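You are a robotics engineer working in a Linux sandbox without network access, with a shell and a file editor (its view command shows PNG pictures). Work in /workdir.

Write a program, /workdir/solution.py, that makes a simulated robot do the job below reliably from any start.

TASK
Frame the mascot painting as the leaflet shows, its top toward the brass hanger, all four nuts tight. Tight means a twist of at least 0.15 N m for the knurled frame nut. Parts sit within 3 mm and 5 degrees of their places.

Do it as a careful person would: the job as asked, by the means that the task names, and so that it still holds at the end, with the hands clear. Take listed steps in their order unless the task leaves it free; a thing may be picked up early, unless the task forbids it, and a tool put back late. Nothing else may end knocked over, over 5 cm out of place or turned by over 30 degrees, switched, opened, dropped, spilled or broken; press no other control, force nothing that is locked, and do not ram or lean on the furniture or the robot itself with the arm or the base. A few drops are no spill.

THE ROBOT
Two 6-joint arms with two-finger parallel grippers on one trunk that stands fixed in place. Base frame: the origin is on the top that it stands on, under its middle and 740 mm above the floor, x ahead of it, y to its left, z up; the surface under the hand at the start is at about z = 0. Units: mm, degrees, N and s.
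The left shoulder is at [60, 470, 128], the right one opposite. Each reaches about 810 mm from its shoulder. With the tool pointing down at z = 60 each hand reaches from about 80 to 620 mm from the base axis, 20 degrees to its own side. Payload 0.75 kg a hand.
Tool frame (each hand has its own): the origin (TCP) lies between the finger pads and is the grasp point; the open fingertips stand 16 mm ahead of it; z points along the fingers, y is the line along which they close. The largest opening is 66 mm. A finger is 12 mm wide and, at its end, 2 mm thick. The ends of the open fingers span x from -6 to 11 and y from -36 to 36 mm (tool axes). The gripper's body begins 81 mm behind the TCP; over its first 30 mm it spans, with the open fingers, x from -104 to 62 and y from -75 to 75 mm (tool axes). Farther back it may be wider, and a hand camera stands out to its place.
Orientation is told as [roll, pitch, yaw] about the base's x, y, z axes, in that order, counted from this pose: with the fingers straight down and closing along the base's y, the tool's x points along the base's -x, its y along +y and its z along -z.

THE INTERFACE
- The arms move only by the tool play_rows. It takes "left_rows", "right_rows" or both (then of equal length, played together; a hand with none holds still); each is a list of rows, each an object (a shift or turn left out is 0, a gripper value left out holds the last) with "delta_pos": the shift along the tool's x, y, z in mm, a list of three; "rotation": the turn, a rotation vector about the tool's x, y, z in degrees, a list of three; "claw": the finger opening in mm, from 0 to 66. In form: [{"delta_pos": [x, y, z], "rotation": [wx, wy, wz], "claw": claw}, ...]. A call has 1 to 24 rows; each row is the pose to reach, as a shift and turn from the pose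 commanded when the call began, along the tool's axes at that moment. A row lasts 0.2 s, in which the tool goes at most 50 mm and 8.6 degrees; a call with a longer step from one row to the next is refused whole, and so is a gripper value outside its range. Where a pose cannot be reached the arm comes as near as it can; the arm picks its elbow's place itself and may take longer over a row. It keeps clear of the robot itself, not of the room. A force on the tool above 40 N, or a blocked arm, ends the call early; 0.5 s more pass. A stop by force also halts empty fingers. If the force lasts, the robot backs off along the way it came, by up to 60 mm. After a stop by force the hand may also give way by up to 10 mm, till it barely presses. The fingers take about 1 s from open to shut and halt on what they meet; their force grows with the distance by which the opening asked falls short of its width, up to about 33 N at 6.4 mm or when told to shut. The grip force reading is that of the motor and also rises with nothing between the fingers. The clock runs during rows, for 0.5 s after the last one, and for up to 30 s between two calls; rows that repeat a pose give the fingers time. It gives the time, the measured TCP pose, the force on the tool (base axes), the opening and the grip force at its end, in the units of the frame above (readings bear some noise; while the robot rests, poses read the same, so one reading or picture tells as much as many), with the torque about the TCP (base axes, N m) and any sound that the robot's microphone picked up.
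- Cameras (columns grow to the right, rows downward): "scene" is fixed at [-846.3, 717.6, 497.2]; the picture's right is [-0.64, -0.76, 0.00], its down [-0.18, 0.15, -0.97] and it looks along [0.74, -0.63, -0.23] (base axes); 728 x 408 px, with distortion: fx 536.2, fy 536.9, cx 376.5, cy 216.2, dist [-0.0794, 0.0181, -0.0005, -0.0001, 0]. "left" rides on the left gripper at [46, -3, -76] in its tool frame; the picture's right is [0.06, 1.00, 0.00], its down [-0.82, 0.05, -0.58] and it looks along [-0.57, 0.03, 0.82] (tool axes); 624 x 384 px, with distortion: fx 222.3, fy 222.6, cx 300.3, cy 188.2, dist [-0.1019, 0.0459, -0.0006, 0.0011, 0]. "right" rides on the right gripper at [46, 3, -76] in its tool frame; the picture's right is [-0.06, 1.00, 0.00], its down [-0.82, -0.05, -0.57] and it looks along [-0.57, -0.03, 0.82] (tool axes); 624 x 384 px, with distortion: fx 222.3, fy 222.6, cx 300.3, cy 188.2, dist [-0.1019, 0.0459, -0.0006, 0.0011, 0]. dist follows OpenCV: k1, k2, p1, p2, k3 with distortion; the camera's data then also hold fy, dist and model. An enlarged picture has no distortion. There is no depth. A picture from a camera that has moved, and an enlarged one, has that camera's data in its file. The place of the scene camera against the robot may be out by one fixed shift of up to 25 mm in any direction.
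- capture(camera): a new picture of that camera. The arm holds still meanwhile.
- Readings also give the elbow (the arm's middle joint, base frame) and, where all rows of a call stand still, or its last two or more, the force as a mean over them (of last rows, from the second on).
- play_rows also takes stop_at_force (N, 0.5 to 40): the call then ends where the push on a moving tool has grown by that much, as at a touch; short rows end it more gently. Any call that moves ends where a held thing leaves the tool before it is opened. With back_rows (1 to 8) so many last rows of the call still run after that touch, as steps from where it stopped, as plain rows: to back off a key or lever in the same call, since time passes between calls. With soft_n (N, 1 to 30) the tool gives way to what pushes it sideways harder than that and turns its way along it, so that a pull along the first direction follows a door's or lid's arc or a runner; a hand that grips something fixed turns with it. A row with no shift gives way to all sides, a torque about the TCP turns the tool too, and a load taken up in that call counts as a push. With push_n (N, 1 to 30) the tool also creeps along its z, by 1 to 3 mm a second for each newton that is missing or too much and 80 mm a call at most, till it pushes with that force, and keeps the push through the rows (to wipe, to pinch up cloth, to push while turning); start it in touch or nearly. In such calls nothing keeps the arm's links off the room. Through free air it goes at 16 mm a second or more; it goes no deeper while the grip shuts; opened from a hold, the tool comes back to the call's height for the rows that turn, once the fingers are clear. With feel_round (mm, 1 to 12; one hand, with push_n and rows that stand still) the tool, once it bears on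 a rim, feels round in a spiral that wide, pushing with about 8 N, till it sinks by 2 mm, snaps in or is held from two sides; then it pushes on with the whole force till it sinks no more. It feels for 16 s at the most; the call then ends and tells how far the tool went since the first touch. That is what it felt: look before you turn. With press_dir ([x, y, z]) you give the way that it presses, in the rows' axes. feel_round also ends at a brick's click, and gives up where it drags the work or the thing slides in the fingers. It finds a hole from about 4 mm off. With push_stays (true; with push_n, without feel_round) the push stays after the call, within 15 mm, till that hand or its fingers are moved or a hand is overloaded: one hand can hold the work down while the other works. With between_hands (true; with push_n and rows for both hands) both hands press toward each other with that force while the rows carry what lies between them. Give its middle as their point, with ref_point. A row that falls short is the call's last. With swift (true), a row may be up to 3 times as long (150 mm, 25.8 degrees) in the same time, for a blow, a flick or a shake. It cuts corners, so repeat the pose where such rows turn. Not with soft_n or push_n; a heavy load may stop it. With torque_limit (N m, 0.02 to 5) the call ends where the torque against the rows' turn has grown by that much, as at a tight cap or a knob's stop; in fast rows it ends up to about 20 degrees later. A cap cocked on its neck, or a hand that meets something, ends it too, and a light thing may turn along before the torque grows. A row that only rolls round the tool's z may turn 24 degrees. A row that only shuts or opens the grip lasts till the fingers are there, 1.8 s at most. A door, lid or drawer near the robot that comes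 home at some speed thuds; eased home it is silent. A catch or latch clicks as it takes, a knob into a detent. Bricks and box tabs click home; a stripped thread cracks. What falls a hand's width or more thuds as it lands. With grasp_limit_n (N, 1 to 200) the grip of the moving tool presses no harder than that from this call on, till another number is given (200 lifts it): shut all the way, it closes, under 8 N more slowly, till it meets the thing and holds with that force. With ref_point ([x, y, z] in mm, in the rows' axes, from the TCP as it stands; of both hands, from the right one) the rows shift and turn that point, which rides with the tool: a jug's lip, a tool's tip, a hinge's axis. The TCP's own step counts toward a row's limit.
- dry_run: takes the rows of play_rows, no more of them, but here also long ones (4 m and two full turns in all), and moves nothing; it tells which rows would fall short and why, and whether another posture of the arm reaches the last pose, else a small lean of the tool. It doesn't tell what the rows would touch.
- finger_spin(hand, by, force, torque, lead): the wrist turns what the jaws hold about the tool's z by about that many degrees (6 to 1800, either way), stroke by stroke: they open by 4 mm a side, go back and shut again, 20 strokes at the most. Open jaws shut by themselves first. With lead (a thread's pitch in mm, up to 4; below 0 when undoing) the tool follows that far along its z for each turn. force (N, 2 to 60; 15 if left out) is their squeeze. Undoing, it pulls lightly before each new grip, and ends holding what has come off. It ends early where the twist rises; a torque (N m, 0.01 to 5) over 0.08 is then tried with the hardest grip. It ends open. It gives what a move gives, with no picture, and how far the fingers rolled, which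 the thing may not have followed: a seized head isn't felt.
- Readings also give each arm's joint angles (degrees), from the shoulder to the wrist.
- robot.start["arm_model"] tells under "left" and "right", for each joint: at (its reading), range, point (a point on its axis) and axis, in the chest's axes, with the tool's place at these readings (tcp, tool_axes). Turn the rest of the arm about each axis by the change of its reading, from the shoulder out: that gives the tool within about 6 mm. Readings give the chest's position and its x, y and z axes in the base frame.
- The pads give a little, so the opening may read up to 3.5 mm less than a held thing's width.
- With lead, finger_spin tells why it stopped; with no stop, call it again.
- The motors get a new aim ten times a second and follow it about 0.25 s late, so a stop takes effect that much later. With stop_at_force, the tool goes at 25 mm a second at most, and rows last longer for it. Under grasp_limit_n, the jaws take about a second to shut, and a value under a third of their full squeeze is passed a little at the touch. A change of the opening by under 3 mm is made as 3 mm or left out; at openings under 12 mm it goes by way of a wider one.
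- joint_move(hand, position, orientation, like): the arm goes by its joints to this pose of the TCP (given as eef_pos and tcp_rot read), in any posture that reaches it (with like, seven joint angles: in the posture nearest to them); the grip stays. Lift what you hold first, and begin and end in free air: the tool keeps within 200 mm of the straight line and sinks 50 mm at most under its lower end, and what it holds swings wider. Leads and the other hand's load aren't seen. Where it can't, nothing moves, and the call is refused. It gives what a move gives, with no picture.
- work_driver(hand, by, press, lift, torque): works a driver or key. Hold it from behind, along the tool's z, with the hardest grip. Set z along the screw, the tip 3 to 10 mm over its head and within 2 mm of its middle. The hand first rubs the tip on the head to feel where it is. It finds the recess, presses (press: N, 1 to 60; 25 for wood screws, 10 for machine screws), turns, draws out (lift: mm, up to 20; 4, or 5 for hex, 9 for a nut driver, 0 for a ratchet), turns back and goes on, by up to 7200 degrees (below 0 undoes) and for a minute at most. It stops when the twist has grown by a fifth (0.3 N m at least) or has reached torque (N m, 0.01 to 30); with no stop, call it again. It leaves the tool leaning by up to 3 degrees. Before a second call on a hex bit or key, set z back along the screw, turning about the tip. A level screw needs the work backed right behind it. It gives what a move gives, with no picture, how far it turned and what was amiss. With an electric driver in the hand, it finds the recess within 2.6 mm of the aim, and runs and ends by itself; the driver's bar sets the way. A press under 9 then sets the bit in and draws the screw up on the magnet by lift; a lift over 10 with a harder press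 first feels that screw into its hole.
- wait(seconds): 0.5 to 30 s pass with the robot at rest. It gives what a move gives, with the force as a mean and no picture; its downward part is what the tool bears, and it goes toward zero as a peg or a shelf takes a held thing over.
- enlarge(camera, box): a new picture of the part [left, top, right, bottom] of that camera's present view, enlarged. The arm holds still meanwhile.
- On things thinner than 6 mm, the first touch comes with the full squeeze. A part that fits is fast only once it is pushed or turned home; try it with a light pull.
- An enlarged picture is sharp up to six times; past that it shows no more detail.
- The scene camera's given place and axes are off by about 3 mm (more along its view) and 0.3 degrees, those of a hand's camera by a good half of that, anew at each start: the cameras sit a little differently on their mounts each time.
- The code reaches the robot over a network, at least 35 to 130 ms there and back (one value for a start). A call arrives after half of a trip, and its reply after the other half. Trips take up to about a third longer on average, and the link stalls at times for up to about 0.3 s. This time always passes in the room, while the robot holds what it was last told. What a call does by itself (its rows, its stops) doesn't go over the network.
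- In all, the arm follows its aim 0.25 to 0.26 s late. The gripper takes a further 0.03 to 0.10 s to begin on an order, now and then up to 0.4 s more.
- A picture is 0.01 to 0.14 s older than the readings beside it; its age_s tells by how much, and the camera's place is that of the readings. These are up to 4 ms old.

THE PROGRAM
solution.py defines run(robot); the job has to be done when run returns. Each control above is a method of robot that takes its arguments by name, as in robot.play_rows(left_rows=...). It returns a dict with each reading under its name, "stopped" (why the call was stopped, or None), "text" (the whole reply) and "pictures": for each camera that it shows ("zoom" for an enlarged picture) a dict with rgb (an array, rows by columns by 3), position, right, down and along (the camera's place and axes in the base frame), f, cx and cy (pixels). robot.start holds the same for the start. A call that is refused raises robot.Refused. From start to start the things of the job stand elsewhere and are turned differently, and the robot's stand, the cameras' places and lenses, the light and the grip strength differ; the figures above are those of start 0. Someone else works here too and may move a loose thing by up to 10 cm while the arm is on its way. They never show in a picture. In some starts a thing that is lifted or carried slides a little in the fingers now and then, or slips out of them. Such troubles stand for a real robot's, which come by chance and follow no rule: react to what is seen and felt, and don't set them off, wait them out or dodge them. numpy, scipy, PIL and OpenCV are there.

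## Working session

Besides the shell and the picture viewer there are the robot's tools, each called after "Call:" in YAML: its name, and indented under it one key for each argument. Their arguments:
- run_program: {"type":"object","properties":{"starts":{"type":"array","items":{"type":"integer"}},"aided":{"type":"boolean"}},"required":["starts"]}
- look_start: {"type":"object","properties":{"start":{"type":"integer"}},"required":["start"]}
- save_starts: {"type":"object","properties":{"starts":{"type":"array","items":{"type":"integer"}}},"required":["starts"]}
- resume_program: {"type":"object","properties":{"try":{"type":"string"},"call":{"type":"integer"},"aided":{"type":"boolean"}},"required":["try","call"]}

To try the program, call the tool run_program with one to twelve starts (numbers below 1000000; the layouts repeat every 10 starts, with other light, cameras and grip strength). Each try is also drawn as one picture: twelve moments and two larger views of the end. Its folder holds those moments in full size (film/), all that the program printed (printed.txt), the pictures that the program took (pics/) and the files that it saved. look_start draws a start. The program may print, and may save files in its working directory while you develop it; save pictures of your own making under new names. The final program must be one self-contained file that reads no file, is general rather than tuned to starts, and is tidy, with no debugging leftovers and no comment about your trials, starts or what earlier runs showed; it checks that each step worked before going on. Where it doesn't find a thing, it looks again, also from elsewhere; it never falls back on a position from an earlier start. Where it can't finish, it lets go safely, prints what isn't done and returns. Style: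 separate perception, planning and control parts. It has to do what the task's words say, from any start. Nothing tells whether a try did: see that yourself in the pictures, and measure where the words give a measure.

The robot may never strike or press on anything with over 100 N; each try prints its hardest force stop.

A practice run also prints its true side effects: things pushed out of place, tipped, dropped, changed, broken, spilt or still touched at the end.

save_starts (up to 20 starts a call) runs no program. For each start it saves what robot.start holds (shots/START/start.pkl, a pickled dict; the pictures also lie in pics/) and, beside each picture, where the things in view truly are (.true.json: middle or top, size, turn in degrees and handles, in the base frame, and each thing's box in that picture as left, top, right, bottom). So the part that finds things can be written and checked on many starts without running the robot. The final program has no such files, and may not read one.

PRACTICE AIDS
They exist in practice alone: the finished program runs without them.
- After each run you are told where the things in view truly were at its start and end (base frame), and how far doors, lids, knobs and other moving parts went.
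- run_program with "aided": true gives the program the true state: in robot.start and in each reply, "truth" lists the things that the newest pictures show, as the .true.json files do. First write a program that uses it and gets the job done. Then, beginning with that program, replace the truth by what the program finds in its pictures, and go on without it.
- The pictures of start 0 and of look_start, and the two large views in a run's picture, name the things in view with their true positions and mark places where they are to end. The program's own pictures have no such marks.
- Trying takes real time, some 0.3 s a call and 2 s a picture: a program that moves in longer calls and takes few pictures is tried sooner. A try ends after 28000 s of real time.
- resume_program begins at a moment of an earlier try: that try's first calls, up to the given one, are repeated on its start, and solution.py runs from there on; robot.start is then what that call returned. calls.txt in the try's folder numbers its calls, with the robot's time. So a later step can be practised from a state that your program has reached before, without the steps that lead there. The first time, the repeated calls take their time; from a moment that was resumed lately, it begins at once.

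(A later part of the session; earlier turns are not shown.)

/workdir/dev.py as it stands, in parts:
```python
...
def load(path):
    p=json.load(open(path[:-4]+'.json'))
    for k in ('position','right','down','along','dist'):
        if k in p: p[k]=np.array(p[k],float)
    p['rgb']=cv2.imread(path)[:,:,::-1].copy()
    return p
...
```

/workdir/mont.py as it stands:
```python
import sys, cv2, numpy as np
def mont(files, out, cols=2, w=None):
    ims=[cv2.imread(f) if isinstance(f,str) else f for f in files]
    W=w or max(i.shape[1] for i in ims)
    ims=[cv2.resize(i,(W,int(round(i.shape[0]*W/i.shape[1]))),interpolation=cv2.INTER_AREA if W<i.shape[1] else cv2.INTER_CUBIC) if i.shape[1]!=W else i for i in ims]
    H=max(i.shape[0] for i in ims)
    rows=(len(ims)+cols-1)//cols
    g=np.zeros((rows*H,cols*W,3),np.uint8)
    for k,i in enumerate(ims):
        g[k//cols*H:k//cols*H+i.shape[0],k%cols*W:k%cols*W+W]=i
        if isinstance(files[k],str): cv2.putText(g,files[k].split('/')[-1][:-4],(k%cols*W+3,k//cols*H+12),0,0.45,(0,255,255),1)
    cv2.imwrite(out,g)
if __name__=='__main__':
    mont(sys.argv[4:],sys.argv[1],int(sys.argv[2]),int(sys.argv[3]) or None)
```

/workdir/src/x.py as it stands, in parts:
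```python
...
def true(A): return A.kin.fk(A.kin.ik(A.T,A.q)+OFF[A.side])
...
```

```bash
cd /workdir && cat src/d_vision.py src/e_find.py lib.py
```

```text
# ======================================================================================
# Perception: pictures and model fitting
# ======================================================================================

TABLE_HUE = np.array([-0.13, -0.16])
# Convex pieces of one finger in the tool frame, y counted from its pad, with some room to spare.
FINGER_PIECES = (
    [(-9, -2, 19), (10, -2, 19), (10, 5, 19), (-9, 5, 19), (17, -2, -30), (17, 24, -30), (-22, -1, -62), (-22, 20, -62)],
    [(19, 6, -29), (19, 48, -29), (26, 6, -45), (26, 48, -45), (22, 2, -70), (22, 48, -70),
     (-22, -1, -62), (-40, 48, -80), (-40, -1, -80)])


class View:
    """One picture, freed of distortion, with the pose of the camera that took it."""

    def __init__(self, picture, camera, hue=TABLE_HUE, mount=None, opening=0.0):
        self.camera, self.hue = camera, hue
        self.focal = np.array([picture["f"], picture.get("fy", picture["f"])], float)
        self.centre = np.array([picture["cx"], picture["cy"]], float)
        self.rgb = np.asarray(picture["rgb"], np.float32)
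        self.clear = np.ones(self.rgb.shape[:2], np.uint8)
        if np.any(picture.get("dist", 0)):
            self._straighten(np.asarray(picture["dist"], float))
        self.size = np.array(self.rgb.shape[1::-1])
        self.clear = cv2.erode(self.clear, np.ones((5, 5), np.uint8), borderValue=0)
        if mount is not None:
            for piece in FINGER_PIECES:
                for side in (1, -1):
                    self.hide(carry(camera @ inverse(mount), (np.array(piece) + [0, opening / 2, 0]) * [1, side, 1]))
        self._classes = {}

    def _straighten(self, dist, border=20):
        def matrix():
            return np.array([[self.focal[0], 0, self.centre[0]], [0, self.focal[1], self.centre[1]], [0, 0, 1]])
        before = matrix()
        self.centre = self.centre + border
        size = (self.rgb.shape[1] + 2 * border, self.rgb.shape[0] + 2 * border)
        maps = cv2.initUndistortRectifyMap(before, dist, None, matrix(), size, cv2.CV_32FC1)
        self.rgb = np.maximum(cv2.remap(self.rgb, *maps, cv2.INTER_CUBIC, borderMode=cv2.BORDER_REPLICATE), 0)
        self.clear = cv2.remap(self.clear, *maps, cv2.INTER_NEAREST)

    @property
    def eye(self):
        return self.camera[:3, 3]

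    def depth(self, points):
        return (np.asarray(points, float) - self.eye) @ self.camera[:3, 2]

    def project(self, points):
        local = (np.asarray(points, float) - self.eye) @ self.camera[:3, :3]
        return local[..., :2] / np.maximum(local[..., 2:], 3.0) * self.focal + self.centre

    def on_level(self, pixels, height):
        """Where the rays of pixels meet a level plane."""
        flat = (np.asarray(pixels, float) - self.centre) / self.focal
        rays = np.concatenate([flat, np.ones(flat.shape[:-1] + (1,))], -1) @ self.camera[:3, :3].T
        return self.eye + rays * (height - self.eye[2]) / np.minimum(rays[..., 2:], -1e-3)

    def hide(self, corners):
        """Leaves out the part of the picture that a convex body covers."""
        hull = cv2.convexHull(np.clip(self.project(corners), -2e4, 2e4).astype(np.int32))
        cv2.fillConvexPoly(self.clear, hull, 0)

    def shows(self, points):
        return read_pixels(self.clear, self.project(points), cv2.INTER_NEAREST) > 0

    def hues(self):
        """Red and blue against green on a log scale, counted from the table's colour."""
        logs = np.log(cv2.GaussianBlur(self.rgb, (0, 0), 0.8) + 4)
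        return logs[..., 0] - logs[..., 1] - self.hue[0], logs[..., 2] - logs[..., 1] - self.hue[1]

    def mask(self, name):
        """1 where the picture has the named colour class, else 0."""
        if not self._classes:
            red, blue = self.hues()
            light = self.rgb.max(2)
            wood = (blue < -0.07) & (blue > 0.1 - 1.3 * red) & (light > 30)
            classes = {
                "panel": wood & (red > 0.33) & (red < 0.9),
                "wood": wood & (red > 0.22) & (red < 0.9),
                "red": (red > 0.8) & (blue > -0.45) & (light > 45),
                "brass": (red > 0.1) & (red < 0.7) & (blue < -0.12 - 0.9 * red) & (light > 45),
                "pale": (red > 0.08) & (red < 0.36) & (blue > -0.12) & (blue < 0.22) & (light > 85),
                "table": (np.abs(red + 0.02) < 0.08) & (np.abs(blue) < 0.09) & (light > 50),
                "dark": light < 70}
            self._classes = {key: value.astype(np.float32) for key, value in classes.items()}
        return self._classes[name]

    def share(self, name, points):
        """The part of the points in sight that have the named colour; nan if none is in sight."""
        seen = self.shows(points)
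        return read_pixels(self.mask(name), self.project(points))[seen].mean() if seen.any() else np.nan


def read_pixels(image, pixels, how=cv2.INTER_LINEAR):
    pixels = np.clip(pixels, -3e4, 3e4).astype(np.float32)
    shape = pixels.shape[:-1]
    grid = pixels.reshape(shape[0], -1, 2)
    return cv2.remap(image, grid[..., 0], grid[..., 1], how).reshape(shape + image.shape[2:])


def table_hue(view):
    """The colour of the table top as this camera renders it."""
    hues = np.stack(view.hues(), -1)[(view.rgb[..., 1] > 70) & (view.clear > 0)]
    middle = np.zeros(2)
    for radius in (0.1, 0.08, 0.06, 0.05):
        near = np.linalg.norm(hues - middle, axis=1) < radius
        if near.sum() > 500:
            middle = np.median(hues[near], 0)
    return view.hue + middle


class Edges:
    """Short pieces of a model's edges: middles, directions, outward normals and lengths."""

    def __init__(self, middle, along, out, length):
        self.middle, self.along, self.out, self.length = middle, along, out, length

    def __add__(self, other):
        return Edges(*(np.concatenate(pair) for pair in zip(self.arrays(), other.arrays())))

    def __radd__(self, _):
        return self

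    def arrays(self):
        return self.middle, self.along, self.out, self.length

    def only(self, keep):
        return Edges(*(array[keep] for array in self.arrays()))

    def moved(self, shift):
        return Edges(self.middle + shift, self.along, self.out, self.length)

    def flipped(self):
        return Edges(self.middle, self.along, -self.out, self.length)

    def facing(self, eye):
        return np.sum((eye - self.middle) * self.out, 1) > 0


def line_edges(first, last, out, spacing=8.0):
    first, last = np.asarray(first, float), np.asarray(last, float)
    length = np.linalg.norm(last - first)
    count = max(1, int(round(length / spacing)))
    middle = first + (last - first) * ((np.arange(count) + 0.5) / count)[:, None]
    return Edges(middle, np.tile(unit(last - first), (count, 1)), np.tile(out, (count, 1)).astype(float),
                 np.full(count, length / count))


def rectangle_edges(half, spacing=8.0):
    corners = rectangle(half)
    return sum(line_edges(a, b, np.cross(unit(b - a), UP), spacing) for a, b in zip(corners, np.roll(corners, -1, 0)))


def circle(radius, count):
    angles = (np.arange(count) + 0.5) * 2 * np.pi / count
    return radius * np.stack([np.cos(angles), np.sin(angles), np.zeros(count)], 1)


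def circle_edges(centre, radius, count):
    out = circle(1.0, count)
    return Edges(centre + radius * out, np.cross(UP, out), out, np.full(count, min(0.4, 6.3 / count) * radius))


def outline(contour, thickness, eye):
    """Of a flat body's two rims, everywhere the one that is seen against the background."""
    upper = thickness / 2 * np.sign(eye[2])
    return contour.moved(np.where(contour.facing(eye), -upper, upper)[:, None] * UP)


def near_rim(contour, thickness, eye):
    return contour.moved(thickness / 2 * np.sign(eye[2]) * UP)


def flank_edges(foot, height, radius, eye, spacing=4.0):
    """The two sides of an upright cylinder as seen from the eye."""
    side = unit(np.cross(UP, eye - foot))
    return sum(line_edges(foot + radius * out, foot + radius * out + height * UP, out, spacing) for out in (side, -side))


def find_edges(view, frame, edges, colour, reach, faint):
    """Searches across each edge piece, up to `reach` mm, for the border of a colour class, or for
    any change of colour. Gives the pieces found, their pixels, their normals and their weights."""
    middle = carry(frame, edges.middle)
    at = view.project(middle)
    half = view.project(middle + edges.along @ frame[:3, :3].T * edges.length[:, None] / 2) - at
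    normal = unit(half[:, ::-1] * [1, -1])
    normal *= np.where(np.sum((view.project(middle + edges.out @ frame[:3, :3].T) - at) * normal, 1) < 0, -1, 1)[:, None]
    span = np.clip(reach * view.focal[0] / np.maximum(view.depth(middle), 30), 1.8, 60)
    pitch = 0.5 if span.max() < 16 else 1.0
    offsets = np.arange(-span.max() - 3, span.max() + 3, pitch)
    line = at[:, None] + offsets[None, :, None] * normal[:, None]
    band = line[:, :, None] + np.linspace(-0.85, 0.85, 7)[None, None, :, None] * half[:, None, None]
    profile = read_pixels(view.rgb if colour is None else view.mask(colour), band).mean(2)
    slope = gaussian_filter1d(profile, 1.5, axis=1, order=1) / pitch
    strength = np.linalg.norm(slope, axis=2) / faint if colour is None else -slope / 0.06
    free = read_pixels(view.clear, line, cv2.INTER_NEAREST) > 0
    peak = np.zeros_like(free)
    peak[:, 1:-1] = (strength[:, 1:-1] >= strength[:, :-2]) & (strength[:, 1:-1] > strength[:, 2:])
    peak &= free & (strength > 1) & (np.abs(offsets) <= span[:, None])
    merit = np.where(peak, np.sqrt(np.abs(strength)) * np.exp(-0.7 * (offsets / span[:, None]) ** 2), 0)
    in_sight = view.shows(middle) & (view.depth(middle) > 30)
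    rows = np.flatnonzero((merit.max(1) > 0) & in_sight)
    best = merit[rows].argmax(1)
    before, top, after = (strength[rows, best + k] for k in (-1, 0, 1))
    offset = offsets[best] + pitch * 0.5 * (before - after) / np.minimum(before - 2 * top + after, -1e-6)
    weight = np.clip(top / 2.5, 0, 1) / np.maximum(span[rows] / 4, 0.45)
    return edges.middle[rows], at[rows] + offset[:, None] * normal[rows], normal[rows] * weight[:, None], in_sight.sum()


class Fit:
    """A fitted pose, its information matrix, and how many edge pieces were in sight and matched."""

    def __init__(self, frame, information, in_sight, matched):
        self.frame, self.information, self.in_sight, self.matched = frame, information, in_sight, matched
        self.quality = matched / max(in_sight, 1)


def fit_edges(views, model, guess, spread, reaches, begin=None, faint=2.5):
    """Moves a model from its guessed pose onto the edges in the views.

    model(eye) lists (edges, colour class) as seen from a point in the model's frame; `spread` is
    how far the guess may be off along and about the model's axes."""
    frame = guess if begin is None else begin
    firmness = 1 / np.asarray(spread, float) ** 2
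    result = Fit(frame, np.zeros((6, 6)), 0, 0)
    for reach in reaches:
        found = [(view,) + find_edges(view, frame, edges, colour, reach, faint) for view in views
                 for edges, colour in model(carry(inverse(frame), view.eye)) if len(edges.middle)]
        if sum(len(item[1]) for item in found) < 4:
            return Fit(frame, np.zeros((6, 6)), sum(item[4] for item in found), 0)

        def misses(trial):
            return np.concatenate([np.sum((view.project(carry(trial, points)) - pixels) * normals, 1)
                                   for view, points, pixels, normals, _ in found])

        miss = misses(frame)
        slope = np.stack([(misses(frame @ step(0.01 * axis)) - miss) / 0.01 for axis in np.eye(6)], 1)
        off, change = step_between(guess, frame), np.zeros(6)
        for softness in (3.0, 2.0, 1.5, 1.0, 1.0, 1.0):
            weight = 1 / (1 + ((miss + slope @ change) / softness) ** 2) ** 2
            information = slope.T @ (slope * weight[:, None])
            change = -np.linalg.solve(information + np.diag(firmness), slope.T @ (weight * miss) + firmness * off)
        frame = frame @ step(change)
        result = Fit(frame, information, sum(item[4] for item in found), int(np.sum(np.abs(misses(frame)) < 1.5)))
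    return result


def paint(view, faces, frame):
    """Draws faces (corners, colour class), given from far to near, as numbers into a picture."""
    canvas = np.zeros(view.clear.shape, np.uint8)
    for number, (corners, _) in enumerate(faces, 1):
        pixels = np.clip(view.project(carry(frame, corners)), -4000, 4000)
        cv2.fillConvexPoly(canvas, cv2.convexHull(np.round(pixels * 4).astype(np.int32)), number, shift=2)
    return canvas * view.clear


def top_map(views, colour, height, low, high, cell):
    """The colour class as seen from above on a level plane: 1 for it, -1 against, 0 if unseen."""
    x, y = np.meshgrid(np.arange(low[0], high[0], cell), np.arange(low[1], high[1], cell), indexing="ij")
    points = np.stack([x, y, np.full(x.shape, height)], -1)
    result, best = np.zeros(x.shape, np.float32), np.zeros(x.shape)
    for view in views:
        steep = unit(view.eye - points)[..., 2] * view.shows(points) * (view.depth(points) > 30)
        result = np.where(steep > best, 2 * read_pixels(view.mask(colour), view.project(points)) - 1, result)
        best = np.maximum(best, steep)
    return result.astype(np.float32)


def search_flat(views, colour, height, half, window=None, low=(-200, -650), high=(620, 550), yaws=range(-90, 90, 5)):
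    """The best place of a level rectangle or ring of one colour, with a score up to 1."""
    cell = 4.0
    seen = top_map(views, colour, height, low, high, cell)
    radius = int((np.hypot(*half) + 12) / cell)
    x, y = cell * np.mgrid[-radius:radius + 1, -radius:radius + 1]
    best = (-np.inf, None)
    for yaw in yaws:
        local = np.abs(np.stack([x, y], -1) @ turn([0, 0, yaw])[:2, :2])
        body = (local < half).all(-1) & ~(local < (window or 0)).all(-1)
        around = (local < np.add(half, 14)).all(-1) & ~body
        template = (0.7 * body / body.sum() - 0.3 * around / around.sum()).astype(np.float32)
        _, score, _, (column, row) = cv2.minMaxLoc(cv2.matchTemplate(seen, template, cv2.TM_CCORR))
        if score > best[0]:
            best = (score, flat_pose([low[0] + (row + radius) * cell, low[1] + (column + radius) * cell, height], yaw))
    return best


# ======================================================================================
# Perception: the things of the job
# ======================================================================================

def panel_outline(eye):
    return [(outline(rectangle_edges(HALF), PANEL.thickness, eye), "panel")]


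def stud_edges(eye, lowest):
    """The studs above a height, in the panel's frame."""
    middle = PANEL_TOP - PANEL.thickness / 2
    edges = 0
    for hole in HOLES:
        rim = circle_edges(hole + (STUD_TOP - middle) * UP, STUD_RADIUS, 12)
        edges += rim.only(~rim.facing(eye))
        edges += flank_edges(hole + (lowest + 1 - middle) * UP, STUD_TOP - lowest - 2, STUD_RADIUS, eye)
    return edges


def bare_panel(eye):
    return [(near_rim(rectangle_edges(HALF), PANEL.thickness, eye) + stud_edges(eye, PANEL_TOP), None)]


def aim_at_panel(view, panel):
    """The panel's pose swung about the camera to where the picture shows it; for a camera whose
    direction is some degrees off."""
    rim = panel_outline(carry(inverse(panel), view.eye))[0][0]
    inner = view.project(carry(panel, np.vstack([rim.middle - 7 * rim.out, rectangle_edges(HALF / 2).middle])))
    outer = view.project(carry(panel, rim.middle + 7 * rim.out))
    pixels = np.vstack([inner, outer])
    signs = np.r_[np.ones(len(inner)), -np.ones(len(outer))]
    votes = (2 * view.mask("panel") - 1) * view.clear
    rays = np.c_[(pixels - view.centre) / view.focal, np.ones(len(pixels))]
    swings = np.stack(np.meshgrid(np.arange(-9, 9.1, 0.75), np.arange(-9, 9.1, 0.75), [-6, -3, 0, 3, 6]), -1).reshape(-1, 3)
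    swung = np.einsum("kij,nj->kni", Rotation.from_rotvec(swings, degrees=True).as_matrix(), rays)
    scores = read_pixels(votes, swung[..., :2] / np.maximum(swung[..., 2:], 0.05) * view.focal + view.centre) @ signs
    return view.camera @ pose(rotation=turn(swings[scores.argmax()])) @ inverse(view.camera) @ panel


def sight_bare_panel(view, panel):
    """Fits the bare panel in a view whose camera pose may be known only roughly."""
    loose = [25, 25, 25, 6, 6, 6]
    rough = fit_edges([view], panel_outline, aim_at_panel(view, panel), loose, (20, 14, 10, 6))
    fits = [fit_edges([view], bare_panel, guess, loose, (5, 4, 3, 2, 1.5, 1.5)) for guess in (rough.frame, panel)]
    return max(fits, key=lambda fit: fit.matched)


def calibrate(sightings, panel):
    """Finds the errors of the arms and the panel's pose that make all sightings of the panel agree.

    A sighting is (arm model, joints, the panel in the camera's frame, information matrix).
    Sets the errors in the models; gives the panel's pose and each sighting's disagreement."""
    models = list(dict.fromkeys(sighting[0] for sighting in sightings))
    count = len(ERROR_SPREAD)
    prepared = []
    for model, joints, seen, information in sightings:
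        # Play in the joints, as it shows at the panel, is added to each sighting's own uncertainty.
        base = inverse(model.read_pose(joints) @ model.read_mount)
        play = np.stack([step_between(seen, base @ model.read_pose(joints + wobble) @ model.read_mount @ seen)
                         for wobble in np.diag(JOINT_PLAY)], 1)
        spread = 2 * np.linalg.inv(information + 1e-4 * np.eye(6)) + play @ play.T + np.diag([0.1] * 3 + [0.003] * 3)
        prepared.append((models.index(model), joints, model.weight_torques(joints), seen,
                         np.linalg.cholesky(np.linalg.inv(spread)).T))

    def panel_at(values):
        return flat_pose([values[0], values[1], PANEL_TOP - PANEL.thickness / 2], values[2])

    def disagreements(values):
        rows = []
        for index, joints, torques, seen, weight in prepared:
            model, errors = models[index], values[3 + index * count:3 + (index + 1) * count]
            rows.append(weight @ step_between(panel_at(values), model.true_pose(joints, errors, torques) @ model.mount(errors) @ seen))
        return np.array(rows)

    values = np.concatenate([[panel[0, 3], panel[1, 3], yaw_of(panel)]] + [model.errors for model in models])
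    trust = np.ones((len(prepared), 1))
    for _ in range(3):
        values = least_squares(lambda v: np.r_[(trust * disagreements(v)).ravel(),
                                               (v[3:].reshape(-1, count) - ERROR_MEAN).ravel() / np.tile(ERROR_SPREAD, len(models))],
                               values, method="lm", xtol=1e-4, ftol=1e-3).x
        sizes = np.linalg.norm(disagreements(values), axis=1)
        trust = 1 / np.sqrt(1 + (sizes[:, None] / 5) ** 4)
    for index, model in enumerate(models):
        model.errors = values[3 + index * count:3 + (index + 1) * count]
    return panel_at(values), sizes


import glob, pickle, sys, time
for f in sorted(glob.glob('/workdir/src/[a-h]_*.py')): exec(compile(open(f).read(),f,'exec'))
from mont import mont
np.set_printoptions(suppress=True,linewidth=220,precision=2)
def draw(view,model,frame,s=2,im=None,col=(0,0,255)):
    if im is None:
        im=np.clip(view.rgb[:,:,::-1]*(0.6+0.4*view.clear[...,None]),0,255).astype(np.uint8); im=cv2.resize(im,None,fx=s,fy=s,interpolation=cv2.INTER_CUBIC)
    if model:
      for e,_ in model(carry(inverse(frame),view.eye)):
        for p in view.project(carry(frame,e.middle)):
            if np.abs(p).max()<3000: cv2.circle(im,tuple(np.round(((p+.5)*s-.5)*8).astype(int).tolist()),8,col,-1,cv2.LINE_AA,3)
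    return im
def mkview(model,pic,q,hue=TABLE_HUE,opening=66):
    j=model.solve(camera_pose(pic)@inverse(model.read_mount),q)
    if j is None: j=q
    v=View(pic,model.true_pose(j)@model.mount(),hue,model.mount(),opening); v.joints=j; return v
```

```bash
cd /workdir && cat src/base.py src/x.py && cat t2.py && cat last.sh && ls runs
```

```text
import numpy as np, cv2, pickle
from scipy.spatial.transform import Rotation as Rot
DOWN = np.diag([-1.0, 1.0, -1.0])
def unit(v):
    v=np.asarray(v,float); return v/np.linalg.norm(v,axis=-1,keepdims=True)
def rotv(v): return Rot.from_rotvec(np.asarray(v,float),degrees=True).as_matrix()
def logr(R): return Rot.from_matrix(R).as_rotvec(degrees=True)
def pose(R=np.eye(3),p=(0,0,0)):
    T=np.eye(4); T[:3,:3]=R; T[:3,3]=p; return T
def inv(T): return pose(T[:3,:3].T,-T[:3,:3].T@T[:3,3])
def apply(T,X): return np.asarray(X,float)@T[:3,:3].T+T[:3,3]
def from_rpy(r): return Rot.from_euler('xyz',r,degrees=True).as_matrix()@DOWN
def to_rpy(R): return Rot.from_matrix(R@DOWN).as_euler('xyz',degrees=True)
J6=[0,1,3,4,5,6]
class Kin:
    def __init__(s,start,side):
        m=start['arm_model'][side]
        C=pose(np.array(start['chest axes']).T,start['chest position'])
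        C=pose(np.eye(3),[0,0,128])
        s.q0=np.array(m['at'])[J6]; s.lim=np.array(m['range'])[J6]
        s.pt=apply(C,np.array(m['point'])[J6]); s.ax=unit(np.array(m['axis'])[J6])
        s.T0=C@pose(Rot.from_matrix(np.array(m['tool_axes']).T).as_matrix(),m['tcp'])
    def chain(s,q):
        T=np.eye(4); pts=[];axs=[]
        for i in range(6):
            pts.append(apply(T,s.pt[i])); axs.append(T[:3,:3]@s.ax[i])
            R=rotv(s.ax[i]*(q[i]-s.q0[i])); T=T@pose(R,s.pt[i]-R@s.pt[i])
        return T@s.T0,np.array(pts),np.array(axs)
    def fk(s,q): return s.chain(q)[0]
    def ik(s,T,q):
        q=np.array(q,float)
        for _ in range(60):
            F,p,a=s.chain(q)
            e=np.r_[T[:3,3]-F[:3,3],3*logr(T[:3,:3]@F[:3,:3].T)]
            if np.abs(e).max()<1e-3: return q
            J=np.vstack([np.radians(np.cross(a,F[:3,3]-p)).T,3*a.T])
            d=np.linalg.solve(J.T@J+1e-3*np.eye(6),J.T@e)
            q+=d*min(1,15/np.abs(d).max())
        return None
class Arm:
    def __init__(s,robot,side,log):
        s.robot=robot; s.side=side; s.kin=Kin(robot.start,side); s.log=log
        s.read(robot.start); s.cmd=s.T.copy()
    def read(s,r):
        k=s.side+'_'
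        s.T=pose(from_rpy(r[k+'tcp_rot']),r[k+'eef_pos']); s.q=np.array(r[k+'joint angles'])[J6]
        s.F=np.array(r[k+'contact_force']); s.M=np.array(r[k+'ft_torque']); s.w=r[k+'grip_width']; s.r=r
    def note(s,what,r):
        s.read(r); s.log.append((what,s.side,s.cmd.copy(),{k:v for k,v in r.items() if k!='pictures'},list(r.get('pictures',{}))))
    def rows(s,Ts,claw=None,**kw):
        rows=[]
        for T in Ts:
            D=inv(s.cmd)@T
            row={'delta_pos':D[:3,3].tolist(),'rotation':logr(D[:3,:3]).tolist()}
            if claw is not None: row['claw']=claw
            rows.append(row)
        r=s.robot.play_rows(**{s.side+'_rows':rows},**kw)
        s.cmd=Ts[-1].copy(); s.note('rows',r)
        if r['stopped']: print('STOPPED',r['stopped'])
        return r
    def line(s,T,step=25,turn=6,hold=0,**kw):
        d=T[:3,3]-s.cmd[:3,3]; w=logr(T[:3,:3]@s.cmd[:3,:3].T)
        n=int(max(1,np.ceil(np.linalg.norm(d)/step),np.ceil(np.linalg.norm(w)/turn)))
        Ts=[pose(rotv(w*k/n)@s.cmd[:3,:3],s.cmd[:3,3]+d*k/n) for k in range(1,n+1)]+[T]*hold
        for i in range(0,len(Ts),24):
            r=s.rows(Ts[i:i+24],**kw)
            if r['stopped']: break
        return r
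    def jmove(s,T,like=None):
        kw={} if like is None else {'like':[float(x) for x in np.insert(like,2,0)]}
        r=s.robot.joint_move(hand=s.side,position=T[:3,3].tolist(),orientation=to_rpy(T[:3,:3]).tolist(),**kw)
        s.cmd=T.copy(); s.note('jmove',r); return r
    def show(s,tag=''):
        qc=s.kin.ik(s.cmd,s.q); qr=s.kin.ik(s.T,s.q)
        print(tag,s.side,'t',s.r['time_s'],'p',s.T[:3,3],'dp',np.round(s.T[:3,3]-s.cmd[:3,3],1),'dr',np.round(logr(s.T[:3,:3]@s.cmd[:3,:3].T),1),'q',s.q,'dq',None if qc is None or qr is None else np.round(qr-qc,2),'F',s.F,'w',s.w)
def down(p,yaw=0,pitch=0): return pose(rotv([0,0,yaw])@rotv([0,pitch,0])@DOWN,p)
np.set_printoptions(suppress=True,linewidth=220,precision=2)
OFF={'right':np.array([0.7,0.8,-0.1,-3.7,0.5,-0.3]),'left':np.array([2.3,-0.3,0.9,-2.2,-3.1,0.6])}
BAND=np.array([.4,.8,-.65,.45,.35,.5])
def true(A): return A.kin.fk(A.kin.ik(A.T,A.q)+OFF[A.side])
def tocmd(A,T,like=None):
    q=A.kin.ik(T,A.q if like is None else like)-OFF[A.side]; return A.kin.fk(q+getattr(A,'bias',0)),q
def go(A,T,**kw): return A.line(tocmd(A,T)[0],**kw)
def jgo(A,T,like):
    C,q=tocmd(A,T,like); print('jgo',q); return A.jmove(C,q)
def settle(A,T,n=2):
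    q=tocmd(A,T)[1]
    if not hasattr(A,'bias'): A.bias=np.zeros(6)
    for i in range(n):
        am=np.linspace(2,.6,8)
        A.rows([A.kin.fk(q+A.bias+BAND*am[k]*(-1)**k) for k in range(8)]+[A.kin.fk(q+A.bias)])
        e=q-A.kin.ik(A.T,A.q); A.bias=A.bias+e*(1 if i==0 else .6)
        print(' settle',A.side,e,(true(A)-T)[:3,3],'bias',A.bias,A.F)
def tool(p,z,x):
    z=unit(z); y=unit(np.cross(z,x)); return pose(np.stack([np.cross(y,z),y,z],1),p)
def projp(p,X):
    d=np.asarray(X,float)-p['position']; z=d@p['along']; x=d@p['right']/z; y=d@p['down']/z
    k=p['dist']; r2=x*x+y*y; f=1+k[0]*r2+k[1]*r2*r2
    return np.array([p['f']*x*f+p['cx'],p['f']*y*f+p['cy']]),p['f']/z
def szoom(robot,X,size,name=None):
    uv,s=projp(SCENE,X); h=size*s/2
    r=robot.enlarge(camera='scene',box=[int(uv[0]-h*1.7),int(max(0,uv[1]-h)),int(uv[0]+h*1.7),int(uv[1]+h)])
    if name: print([t for t in r.get('truth',[]) if name in t['name']])
SCENE={'position': np.array([-155.1, -294.2, 1049.3]), 'right': np.array([ 0.4315, -0.9021,  0.    ]), 'down': np.array([-0.8405, -0.402 , -0.3632]), 'along': np.array([ 0.3277,  0.1567, -0.9317]),'f':414.3,'cx':376.5,'cy':216.2,'dist':[-0.08,0.018]}
exec(open('lib.py').read())
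ims=[];res={}
for s in range(10):
    st,log,truth=pickle.load(open(f'runs/008_start{s}/log.pkl','rb')); caps=[e for e in log if e[0]=='cap']
    M={k:ArmModel(st,k) for k in ('left','right')}; t0=time.time()
    hue={'right':table_hue(mkview(M['right'],caps[1][4],caps[1][3])),'left':table_hue(mkview(M['left'],caps[9][4],caps[9][3]))}
    V=[mkview(M[e[1]],e[4],e[3],hue[e[1]]) for e in caps]
    sc,P=search_flat([V[3]],'panel',46,HALF)
    for it,idx in enumerate([(3,4,5,12,13,14),(3,4,5,6,9,12,13,14),(3,4,5,6,7,8,9,11,12,13,14)]):
        S=[];Q=[];D=[]
        for i in idx:
            e,v=caps[i],V[i]; m=M[e[1]]; v.camera=m.true_pose(v.joints)@m.mount()
            f=sight_bare_panel(v,P); S.append((m,v.joints,inverse(v.camera)@f.frame,f.information)); Q.append(f.quality); D.append(step_between(P,f.frame))
            if it==2 and s==int(sys.argv[1]): ims.append(draw(v,bare_panel,f.frame,1))
        P,sz=calibrate(S,P)
    print(s,P[:2,3],yaw_of(P).round(2),'t %.1f'%(time.time()-t0),'q',np.array(Q),'pred side',D[5]); print('   d',sz.round(1))
    for k in M: print('   ',k[0],M[k].errors)
    res[s]=([(('left' if m is M['left'] else 'right'),)+tuple(r) for m,*r in S],{k:M[k].errors for k in M},P,hue)
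pickle.dump(res,open('cal10.pkl','wb'))
mont(ims,'pics/m.png',3,530)
D=$(ls -d runs/* | tail -1); grep -v '^\s*$' $D/printed.txt | cut -c1-${W:-200} | sed "s/'name': //; s/'size': [^]]*], //" | tail -n ${N:-100}
002_start1
003_start5
004_start5
005_start5
006_start5
007_start5
008_start0
008_start1
008_start2
008_start3
008_start4
008_start5
008_start6
008_start7
008_start8
008_start9
```

View /workdir/start0/pics/000_scene.png

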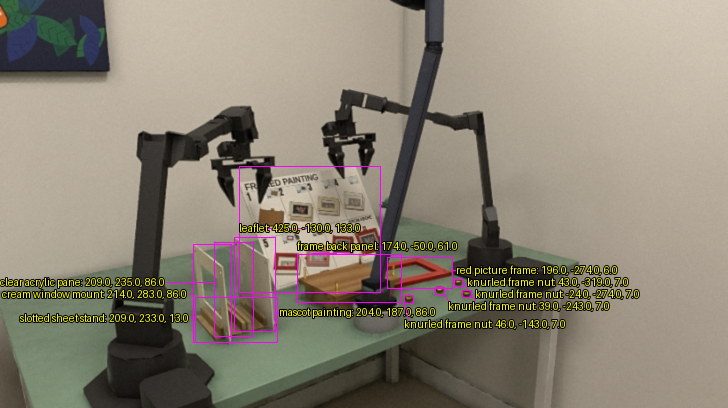

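```bash
cd /workdir && cat src/e2.py src/e3.py src/e4.py; cat runs/007_start5/calls.txt | cut -c1-150; ls runs/007_start5 runs/007_start5/pics; cat mont.py
```

```text
def run(robot):
    log=[]; L=Arm(robot,'left',log); R=Arm(robot,'right',log)
    rng=np.random.default_rng(0)
    try:
        R.line(down([160,-60,260],80)); R.line(down([160,-60,140],80),hold=3); R.show()
        qc=R.kin.ik(R.cmd,R.q)
        qq=lambda:R.kin.ik(R.T,R.q)
        band=np.array([.35,.9,.7,.6,.3,.4])
        def dither(qc,a0,a1,n=22,per=1):
            am=np.linspace(a0,a1,n)
            R.rows([R.kin.fk(qc+band*[1,1,-1,1,1,1]*am[k]*(-1)**(k//per)) for k in range(n)]+[R.kin.fk(qc)])
        for a0,a1,n,per in [(2.5,.5,22,1),(2.5,.5,10,1),(2,.4,22,2)]:
            print('dither',a0,a1,n,per); E=[]
            for k in range(8):
                q=qc+rng.normal(size=6)*.5
                dither(q,a0,a1,n,per); E.append(np.r_[qq()-q,(R.T-R.cmd)[:3,3]])
            print('  mean',np.mean(E,0),'std',np.std(E,0),R.r['time_s'],R.F)
        for sg in (1,-1):
            dither(qc,2.5,.5); q0=qq()
            for a in (.6,.9,1.2,1.5,1.8,2.1,2.4,2.8,3.2):
                R.rows([R.kin.fk(qc+sg*a*band*[1,1,-1,1,1,1]),R.kin.fk(qc)]); print('pulse',sg*a,(qq()-q0)*[1,1,-1,1,1,1])
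        for sg in (1,-1):
            dither(qc,2.5,.5); q0=qq()
            for a in (.3,.6,.8,1,1.2,1.4,1.6,1.8,2.,2.5,3):
                R.rows([R.kin.fk(qc+sg*a*band*[1,1,-1,1,1,1])]); print('step',sg*a*band,(qq()-q0)*[1,1,-1,1,1,1])
    finally:
        pickle.dump((robot.start,log),open('log.pkl','wb'))
    print('.'*1500)
def run(robot):
    log=[]; L=Arm(robot,'left',log); R=Arm(robot,'right',log)
    try:
        c=np.array([200,0,290.]); zl=unit([0,-1,-1]); zr=unit([0,1,-1])
        L.jmove(L.T,L.q)
        H=tool(c-72*zl,zl,zr); go(L,H); settle(L,H); szoom(robot,c,250,'mascot')
        G=tool(c-98*zr,zr,zl); P=tool(c-150*zr,zr,zl)
        jgo(R,P,[60,-20,80,20,60,0]); R.rows([R.cmd],claw=30); settle(R,P); robot.capture(camera='right'); R.show()
        go(R,G,step=10); settle(R,G); robot.capture(camera='right'); robot.capture(camera='left')
        R.rows([R.cmd],claw=0); R.show('grip'); robot.capture(camera='right'); szoom(robot,c,250,'mascot')
        L.rows([L.cmd],claw=30)
        go(L,tool(c-140*zl,zl,zr)); szoom(robot,c,250,'mascot')
        print(true(R))
        go(L,down([170,230,330],-90),claw=66)
        Q=tool([160,-50,220],[0,1,0],[-1,0,0]); go(R,Q); R.show()
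        Q=tool([160,-50,130],[0,1,0],[-1,0,0]); go(R,Q); settle(R,Q); R.show(); print(true(R)); robot.capture(camera='right')
        szoom(robot,[160,-50,100],300,'mascot')
        go(L,down([160,90,250],-90)); settle(L,down([160,90,250],-90),1); robot.capture(camera='left'); robot.capture(camera='scene')
    finally:
        pickle.dump((robot.start,log),open('log.pkl','wb'))
        print('\n'*1500)
def run(robot):
    log=[]; L=Arm(robot,'left',log); R=Arm(robot,'right',log); truth={}
    def cap(A,tag):
        r=robot.capture(camera=A.side); log.append(('cap',A.side,A.T.copy(),A.q.copy(),r['pictures'][A.side],tag,A.cmd.copy()))
        for t in r['truth']: truth[t['name'],tuple(t['centre'])]=t
    def view(A,T,tag): A.line(T,step=45,turn=8.3,hold=1); cap(A,tag)
    try:
        L.line(down([250,330,320],0),step=45)
        for x in (270,140,10): view(R,down([x,-250,330],0),'survey')
        y0=[t for t in truth.values() if 'panel' in t['name']][0]['centre'][1]
        for p,yaw,pitch in [([130,-20,230],0,0),([160,-60,180],90,0),([200,-30,220],170,0),([160,-190,250],90,-25)]:
            view(R,down(np.add(p,[0,y0,0]),yaw,pitch),'cal')
        view(R,tool([190,y0-130,190],[0,1,-.6],[-1,0,0]),'cal')
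        view(R,tool([130,y0-130,140],[0,1,-.15],[-1,0,0]),'cal')
        R.line(tool([190,y0-130,220],[0,1,-.6],[-1,0,0]),step=45,turn=8.3); R.line(down([200,-280,280],60),step=45,turn=8.3)
        for p,yaw in [([110,240,330],0),([170,320,320],-90)]: view(L,down(p,yaw),'stand')
        for p,yaw,pitch in [([250,200,300],-115,-20),([200,30,230],-170,0),([160,50,230],-90,0),([130,30,230],0,0)]:
            view(L,down(np.add(p,[0,y0,0]),yaw,pitch),'cal')
        for n in ('mascot','clear','cream'):
            t=[t for t in truth.values() if n in t['name']][0]
            view(L,down(t['centre'][:2]+[215],t['yaw']),n)
    finally:
        pickle.dump((robot.start,log,list(truth.values())),open('log.pkl','wb'))
        print('\n'*1500)
1 2.0 s play_rows
2 4.3 s play_rows
3 6.7 s play_rows
4 6.7 s capture
5 8.2 s play_rows
6 10.6 s play_rows
7 12.9 s play_rows
8 13.0 s capture
9 14.1 s play_rows
10 14.2 s capture
11 14.2 s enlarge
12 18.0 s play_rows
13 18.0 s enlarge
14 18.8 s joint_move
15 23.3 s play_rows
16 25.7 s play_rows
17 28.0 s play_rows
18 28.1 s enlarge
19 29.9 s joint_move
20 31.1 s play_rows
21 33.4 s play_rows
22 35.8 s play_rows
23 35.8 s capture
24 37.5 s play_rows
25 39.9 s play_rows
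26 42.2 s play_rows
27 42.3 s capture
28 42.3 s capture
29 43.5 s play_rows
30 43.5 s capture
31 43.6 s enlarge
32 44.7 s play_rows
33 45.9 s play_rows
34 45.9 s enlarge
35 48.1 s play_rows
36 52.1 s play_rows
37 53.5 s play_rows
38 55.8 s play_rows
39 58.2 s play_rows
40 58.2 s capture
41 58.2 s enlarge
42 60.2 s play_rows
43 62.5 s play_rows
44 62.6 s capture
45 62.6 s capture
runs/007_start5:
calls.txt
film
film.png
log.pkl
pics
printed.txt
solution.py

runs/007_start5/pics:
017_zoom.json
017_zoom.png
023_zoom.json
023_zoom.png
030_right.json
030_right.png
035_right.json
035_right.png
036_left.json
036_left.png
038_right.json
038_right.png
039_zoom.json
039_zoom.png
042_zoom.json
042_zoom.png
050_right.json
050_right.png
051_zoom.json
051_zoom.png
055_left.json
055_left.png
056_scene.json
056_scene.png
import sys, cv2, numpy as np
def mont(files, out, cols=2, w=None):
    ims=[cv2.imread(f) if isinstance(f,str) else f for f in files]
    W=w or max(i.shape[1] for i in ims)
    ims=[cv2.resize(i,(W,int(round(i.shape[0]*W/i.shape[1]))),interpolation=cv2.INTER_AREA if W<i.shape[1] else cv2.INTER_CUBIC) if i.shape[1]!=W else i for i in ims]
    H=max(i.shape[0] for i in ims)
    rows=(len(ims)+cols-1)//cols
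    g=np.zeros((rows*H,cols*W,3),np.uint8)
    for k,i in enumerate(ims):
        g[k//cols*H:k//cols*H+i.shape[0],k%cols*W:k%cols*W+W]=i
        if isinstance(files[k],str): cv2.putText(g,files[k].split('/')[-1][:-4],(k%cols*W+3,k//cols*H+12),0,0.45,(0,255,255),1)
    cv2.imwrite(out,g)
if __name__=='__main__':
    mont(sys.argv[4:],sys.argv[1],int(sys.argv[2]),int(sys.argv[3]) or None)
```

```bash
cd /workdir && python3 -c "
import pickle
for s in range(10):
    st,log,truth=pickle.load(open(f'runs/008_start{s}/log.pkl','rb'))
    d={}
    for T in truth:
        for t in (T if isinstance(T,list) else [T]): d[t['name']]=t
    if s==0:
        for k,v in d.items(): print(v)
    print(s)
    for k,v in d.items():
        if 'nut' in k or 'stand' in k or 'frame' in k or 'leaflet' in k: print('   ',k[:22],v.get('middle') or v.get('top'),v.get('turn') or v.get('turn_deg'),end=';')
    print()
" | cut -c1-600
```

```text
{'name': 'mascot painting', 'centre': [204.0, 187.0, 86.0], 'size': [200.0, 160.0, 3.0], 'yaw': -6.0, 'tilt': 89, 'foot_top_z': [6.0, 166.0]}
{'name': 'cream window mount', 'centre': [214.0, 283.0, 86.0], 'size': [200.0, 160.0, 2.0], 'yaw': -6.0, 'tilt': 89, 'foot_top_z': [6.0, 166.0]}
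{'name': 'clear acrylic pane', 'centre': [209.0, 235.0, 86.0], 'size': [200.0, 160.0, 3.0], 'yaw': -6.0, 'tilt': 89, 'foot_top_z': [6.0, 166.0]}
{'name': 'red picture frame', 'centre': [196.0, -274.0, 6.0], 'size': [200.0, 160.0, 12.0], 'yaw': -99.0, 'tilt': 0, 'foot_top_z': [0.0, 12.0]}
{'name': 'knurled frame nut', 'centre': [-24.0, -274.0, 7.0], 'size': [22.0, 22.0, 13.0], 'yaw': -81.0, 'tilt': 0, 'foot_top_z': [0.0, 13.0]}
{'name': 'leaflet', 'centre': [425.0, -130.0, 133.0], 'size': [420.0, 193.0, 265.0], 'yaw': -85.0, 'tilt': 0, 'foot_top_z': [0.0, 265.0]}
{'name': 'slotted sheet stand', 'centre': [209.0, 233.0, 13.0], 'size': [140.0, 140.0, 26.0], 'yaw': -96.0, 'tilt': 0, 'foot_top_z': [0.0, 26.0]}
{'name': 'frame back panel', 'centre': [174.0, -50.0, 61.0], 'size': [200.0, 188.0, 41.0], 'yaw': -90.0, 'tilt': 0, 'foot_top_z': [40.0, 81.0]}
0
    red picture frame None None;    knurled frame nut None None;    leaflet None None;    slotted sheet stand None None;    frame back panel None None;
1
    red picture frame None None;    knurled frame nut None None;    slotted sheet stand None None;    leaflet None None;    frame back panel None None;
2
    red picture frame None None;    knurled frame nut None None;    slotted sheet stand None None;    leaflet None None;    frame back panel None None;
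3
    red picture frame None None;    knurled frame nut None None;    slotted sheet stand None None;    frame back panel None None;    leaflet None None;
4
    red picture frame None None;    knurled frame nut None None;    slotted sheet stand None None;    leaflet None None;    frame back panel None None;
5
    red picture frame None None;    knurled frame nut None None;    slotted sheet stand None None;    frame back panel None None;    leaflet None None;
6
    red picture frame None None;    knurled frame nut None None;    slotted sheet stand None None;    frame back panel None None;    leaflet None None;
7
    red picture frame None None;    knurled frame nut None None;    leaflet None None;    slotted sheet stand None None;    frame back panel None None;
8
    red picture frame None None;    knurled frame nut None None;    slotted sheet stand None None;    leaflet None None;    frame back panel None None;
9
    red picture frame None None;    knurled frame nut None None;    slotted sheet stand None None;    frame back panel None None;    leaflet None None;
```

```bash
cd /workdir && cat > layouts.py <<'E'
import pickle,glob,json
LAY={}
for s in range(10):
    st,log,truth=pickle.load(open(f'/workdir/runs/008_start{s}/log.pkl','rb'))
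    T=list(truth)
    for k in (s,s+10):
        for f in glob.glob(f'/workdir/shots/{k}/pics/*.true.json'):
            j=json.load(open(f)); j=j if isinstance(j,list) else j.get('things',j.get('truth'))
            T+=j
    d={}
    for t in T: d[t['name'],tuple(t['centre'])]=t
    LAY[s]=list(d.values())
if __name__=='__main__':
    for s,L in LAY.items():
        print(s,'; '.join('%s %d,%d %s'%({'k':'nut','l':'leaf','s':'stand','r':'frame','f':'panel'}[t['name'][0]],*t['centre'][:2],'' if 'nut' in t['name'] else int(t['yaw'])) for t in sorted(L,key=lambda t:t['name']) if t['name'][0] in 'klsrf'))
E
python3 layouts.py; python3 -c "
import pickle,numpy as np
st=pickle.load(open('shots/0/start.pkl','rb'))
for k,v in st['arm_model']['right'].items(): print(k,v)
"; python3 mont.py pics/m.png 2 624 runs/007_start5/pics/050_right.png runs/007_start5/pics/055_left.png runs/007_start5/pics/056_scene.png runs/007_start5/pics/035_right.png
```

```text
0 panel 174,-50 -90; nut 46,-143 ; nut 39,-243 ; nut 43,-319 ; nut -24,-274 ; leaf 425,-130 -85; leaf 424,-130 -85; frame 196,-274 -99; stand 209,233 -96
1 panel 174,50 -90; nut 82,-130 ; nut -6,-217 ; nut 17,-325 ; nut 50,-55 ; leaf 466,-65 -81; frame 226,-225 -84; stand 153,245 -84
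2 panel 174,-50 -90; nut -4,-157 ; nut 62,-271 ; nut -3,-218 ; nut 74,-351 ; leaf 468,-86 -101; frame 195,-246 -82; stand 166,203 -77
3 panel 174,50 -90; nut 71,-100 ; nut 40,-156 ; nut 7,-242 ; nut 63,-269 ; leaf 480,4 -83; frame 189,-243 -87; stand 192,304 -65
4 panel 174,50 -90; nut 56,-112 ; nut 76,-179 ; nut -2,-222 ; nut 133,-340 ; leaf 452,186 -76; frame 215,-186 -70; stand 185,257 -99
5 panel 174,50 -90; nut 74,-52 ; nut -31,-121 ; nut 19,-174 ; nut 45,-287 ; leaf 475,42 -96; frame 214,-181 -77; stand 217,258 -73
6 panel 174,-50 -90; nut 169,-161 ; nut 67,-172 ; nut 130,-314 ; nut 137,-374 ; leaf 403,65 -86; frame 270,-335 -97; stand 130,235 -120
7 panel 174,-50 -90; nut 34,-114 ; nut 80,-226 ; nut 87,-295 ; nut -8,-341 ; leaf 435,-65 -84; frame 206,-265 -93; stand 136,247 -59
8 panel 174,50 -90; nut 76,-33 ; nut 28,-83 ; nut 13,-257 ; nut -7,-307 ; leaf 473,-22 -108; frame 205,-176 -87; stand 125,268 -85
9 panel 174,-50 -90; nut 21,-136 ; nut -20,-219 ; nut -6,-345 ; nut 45,-305 ; leaf 494,-48 -92; frame 193,-262 -73; stand 204,179 -109
at [50.16, 7.84, 0.0, 69.55, 0.06, 103.74, 49.7]
range [[-175.0, 175.0], [-104.0, 70.0], [0.0, 0.0], [2.0, 178.0], [-175.0, 175.0], [-105.0, 126.0], [-175.0, 175.0]]
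point [[60.0, -470.0, -48.0], [60.0, -470.0, 0.0], [60.0, -470.0, 0.0], [124.0, -393.3, 289.1], [249.1, -243.4, 332.8], [311.6, -168.5, 354.6], [310.2, -170.0, 249.9]]
axis [[0.0, 0.0, 1.0], [-0.7678, 0.6407, 0.0], [0.0, 0.0, 0.0], [-0.7678, 0.6407, 0.0], [0.6253, 0.7493, 0.2183], [-0.7679, 0.6405, 0.0011], [-0.0135, -0.0145, -0.9998]]
slides [False, False, False, False, False, False, False]
tcp [309.0, -171.4, 154.9]
tool_axes [[-0.9999, -0.0073, 0.0128], [-0.0075, 0.9999, -0.0144], [-0.0127, -0.0145, -0.9998]]
```

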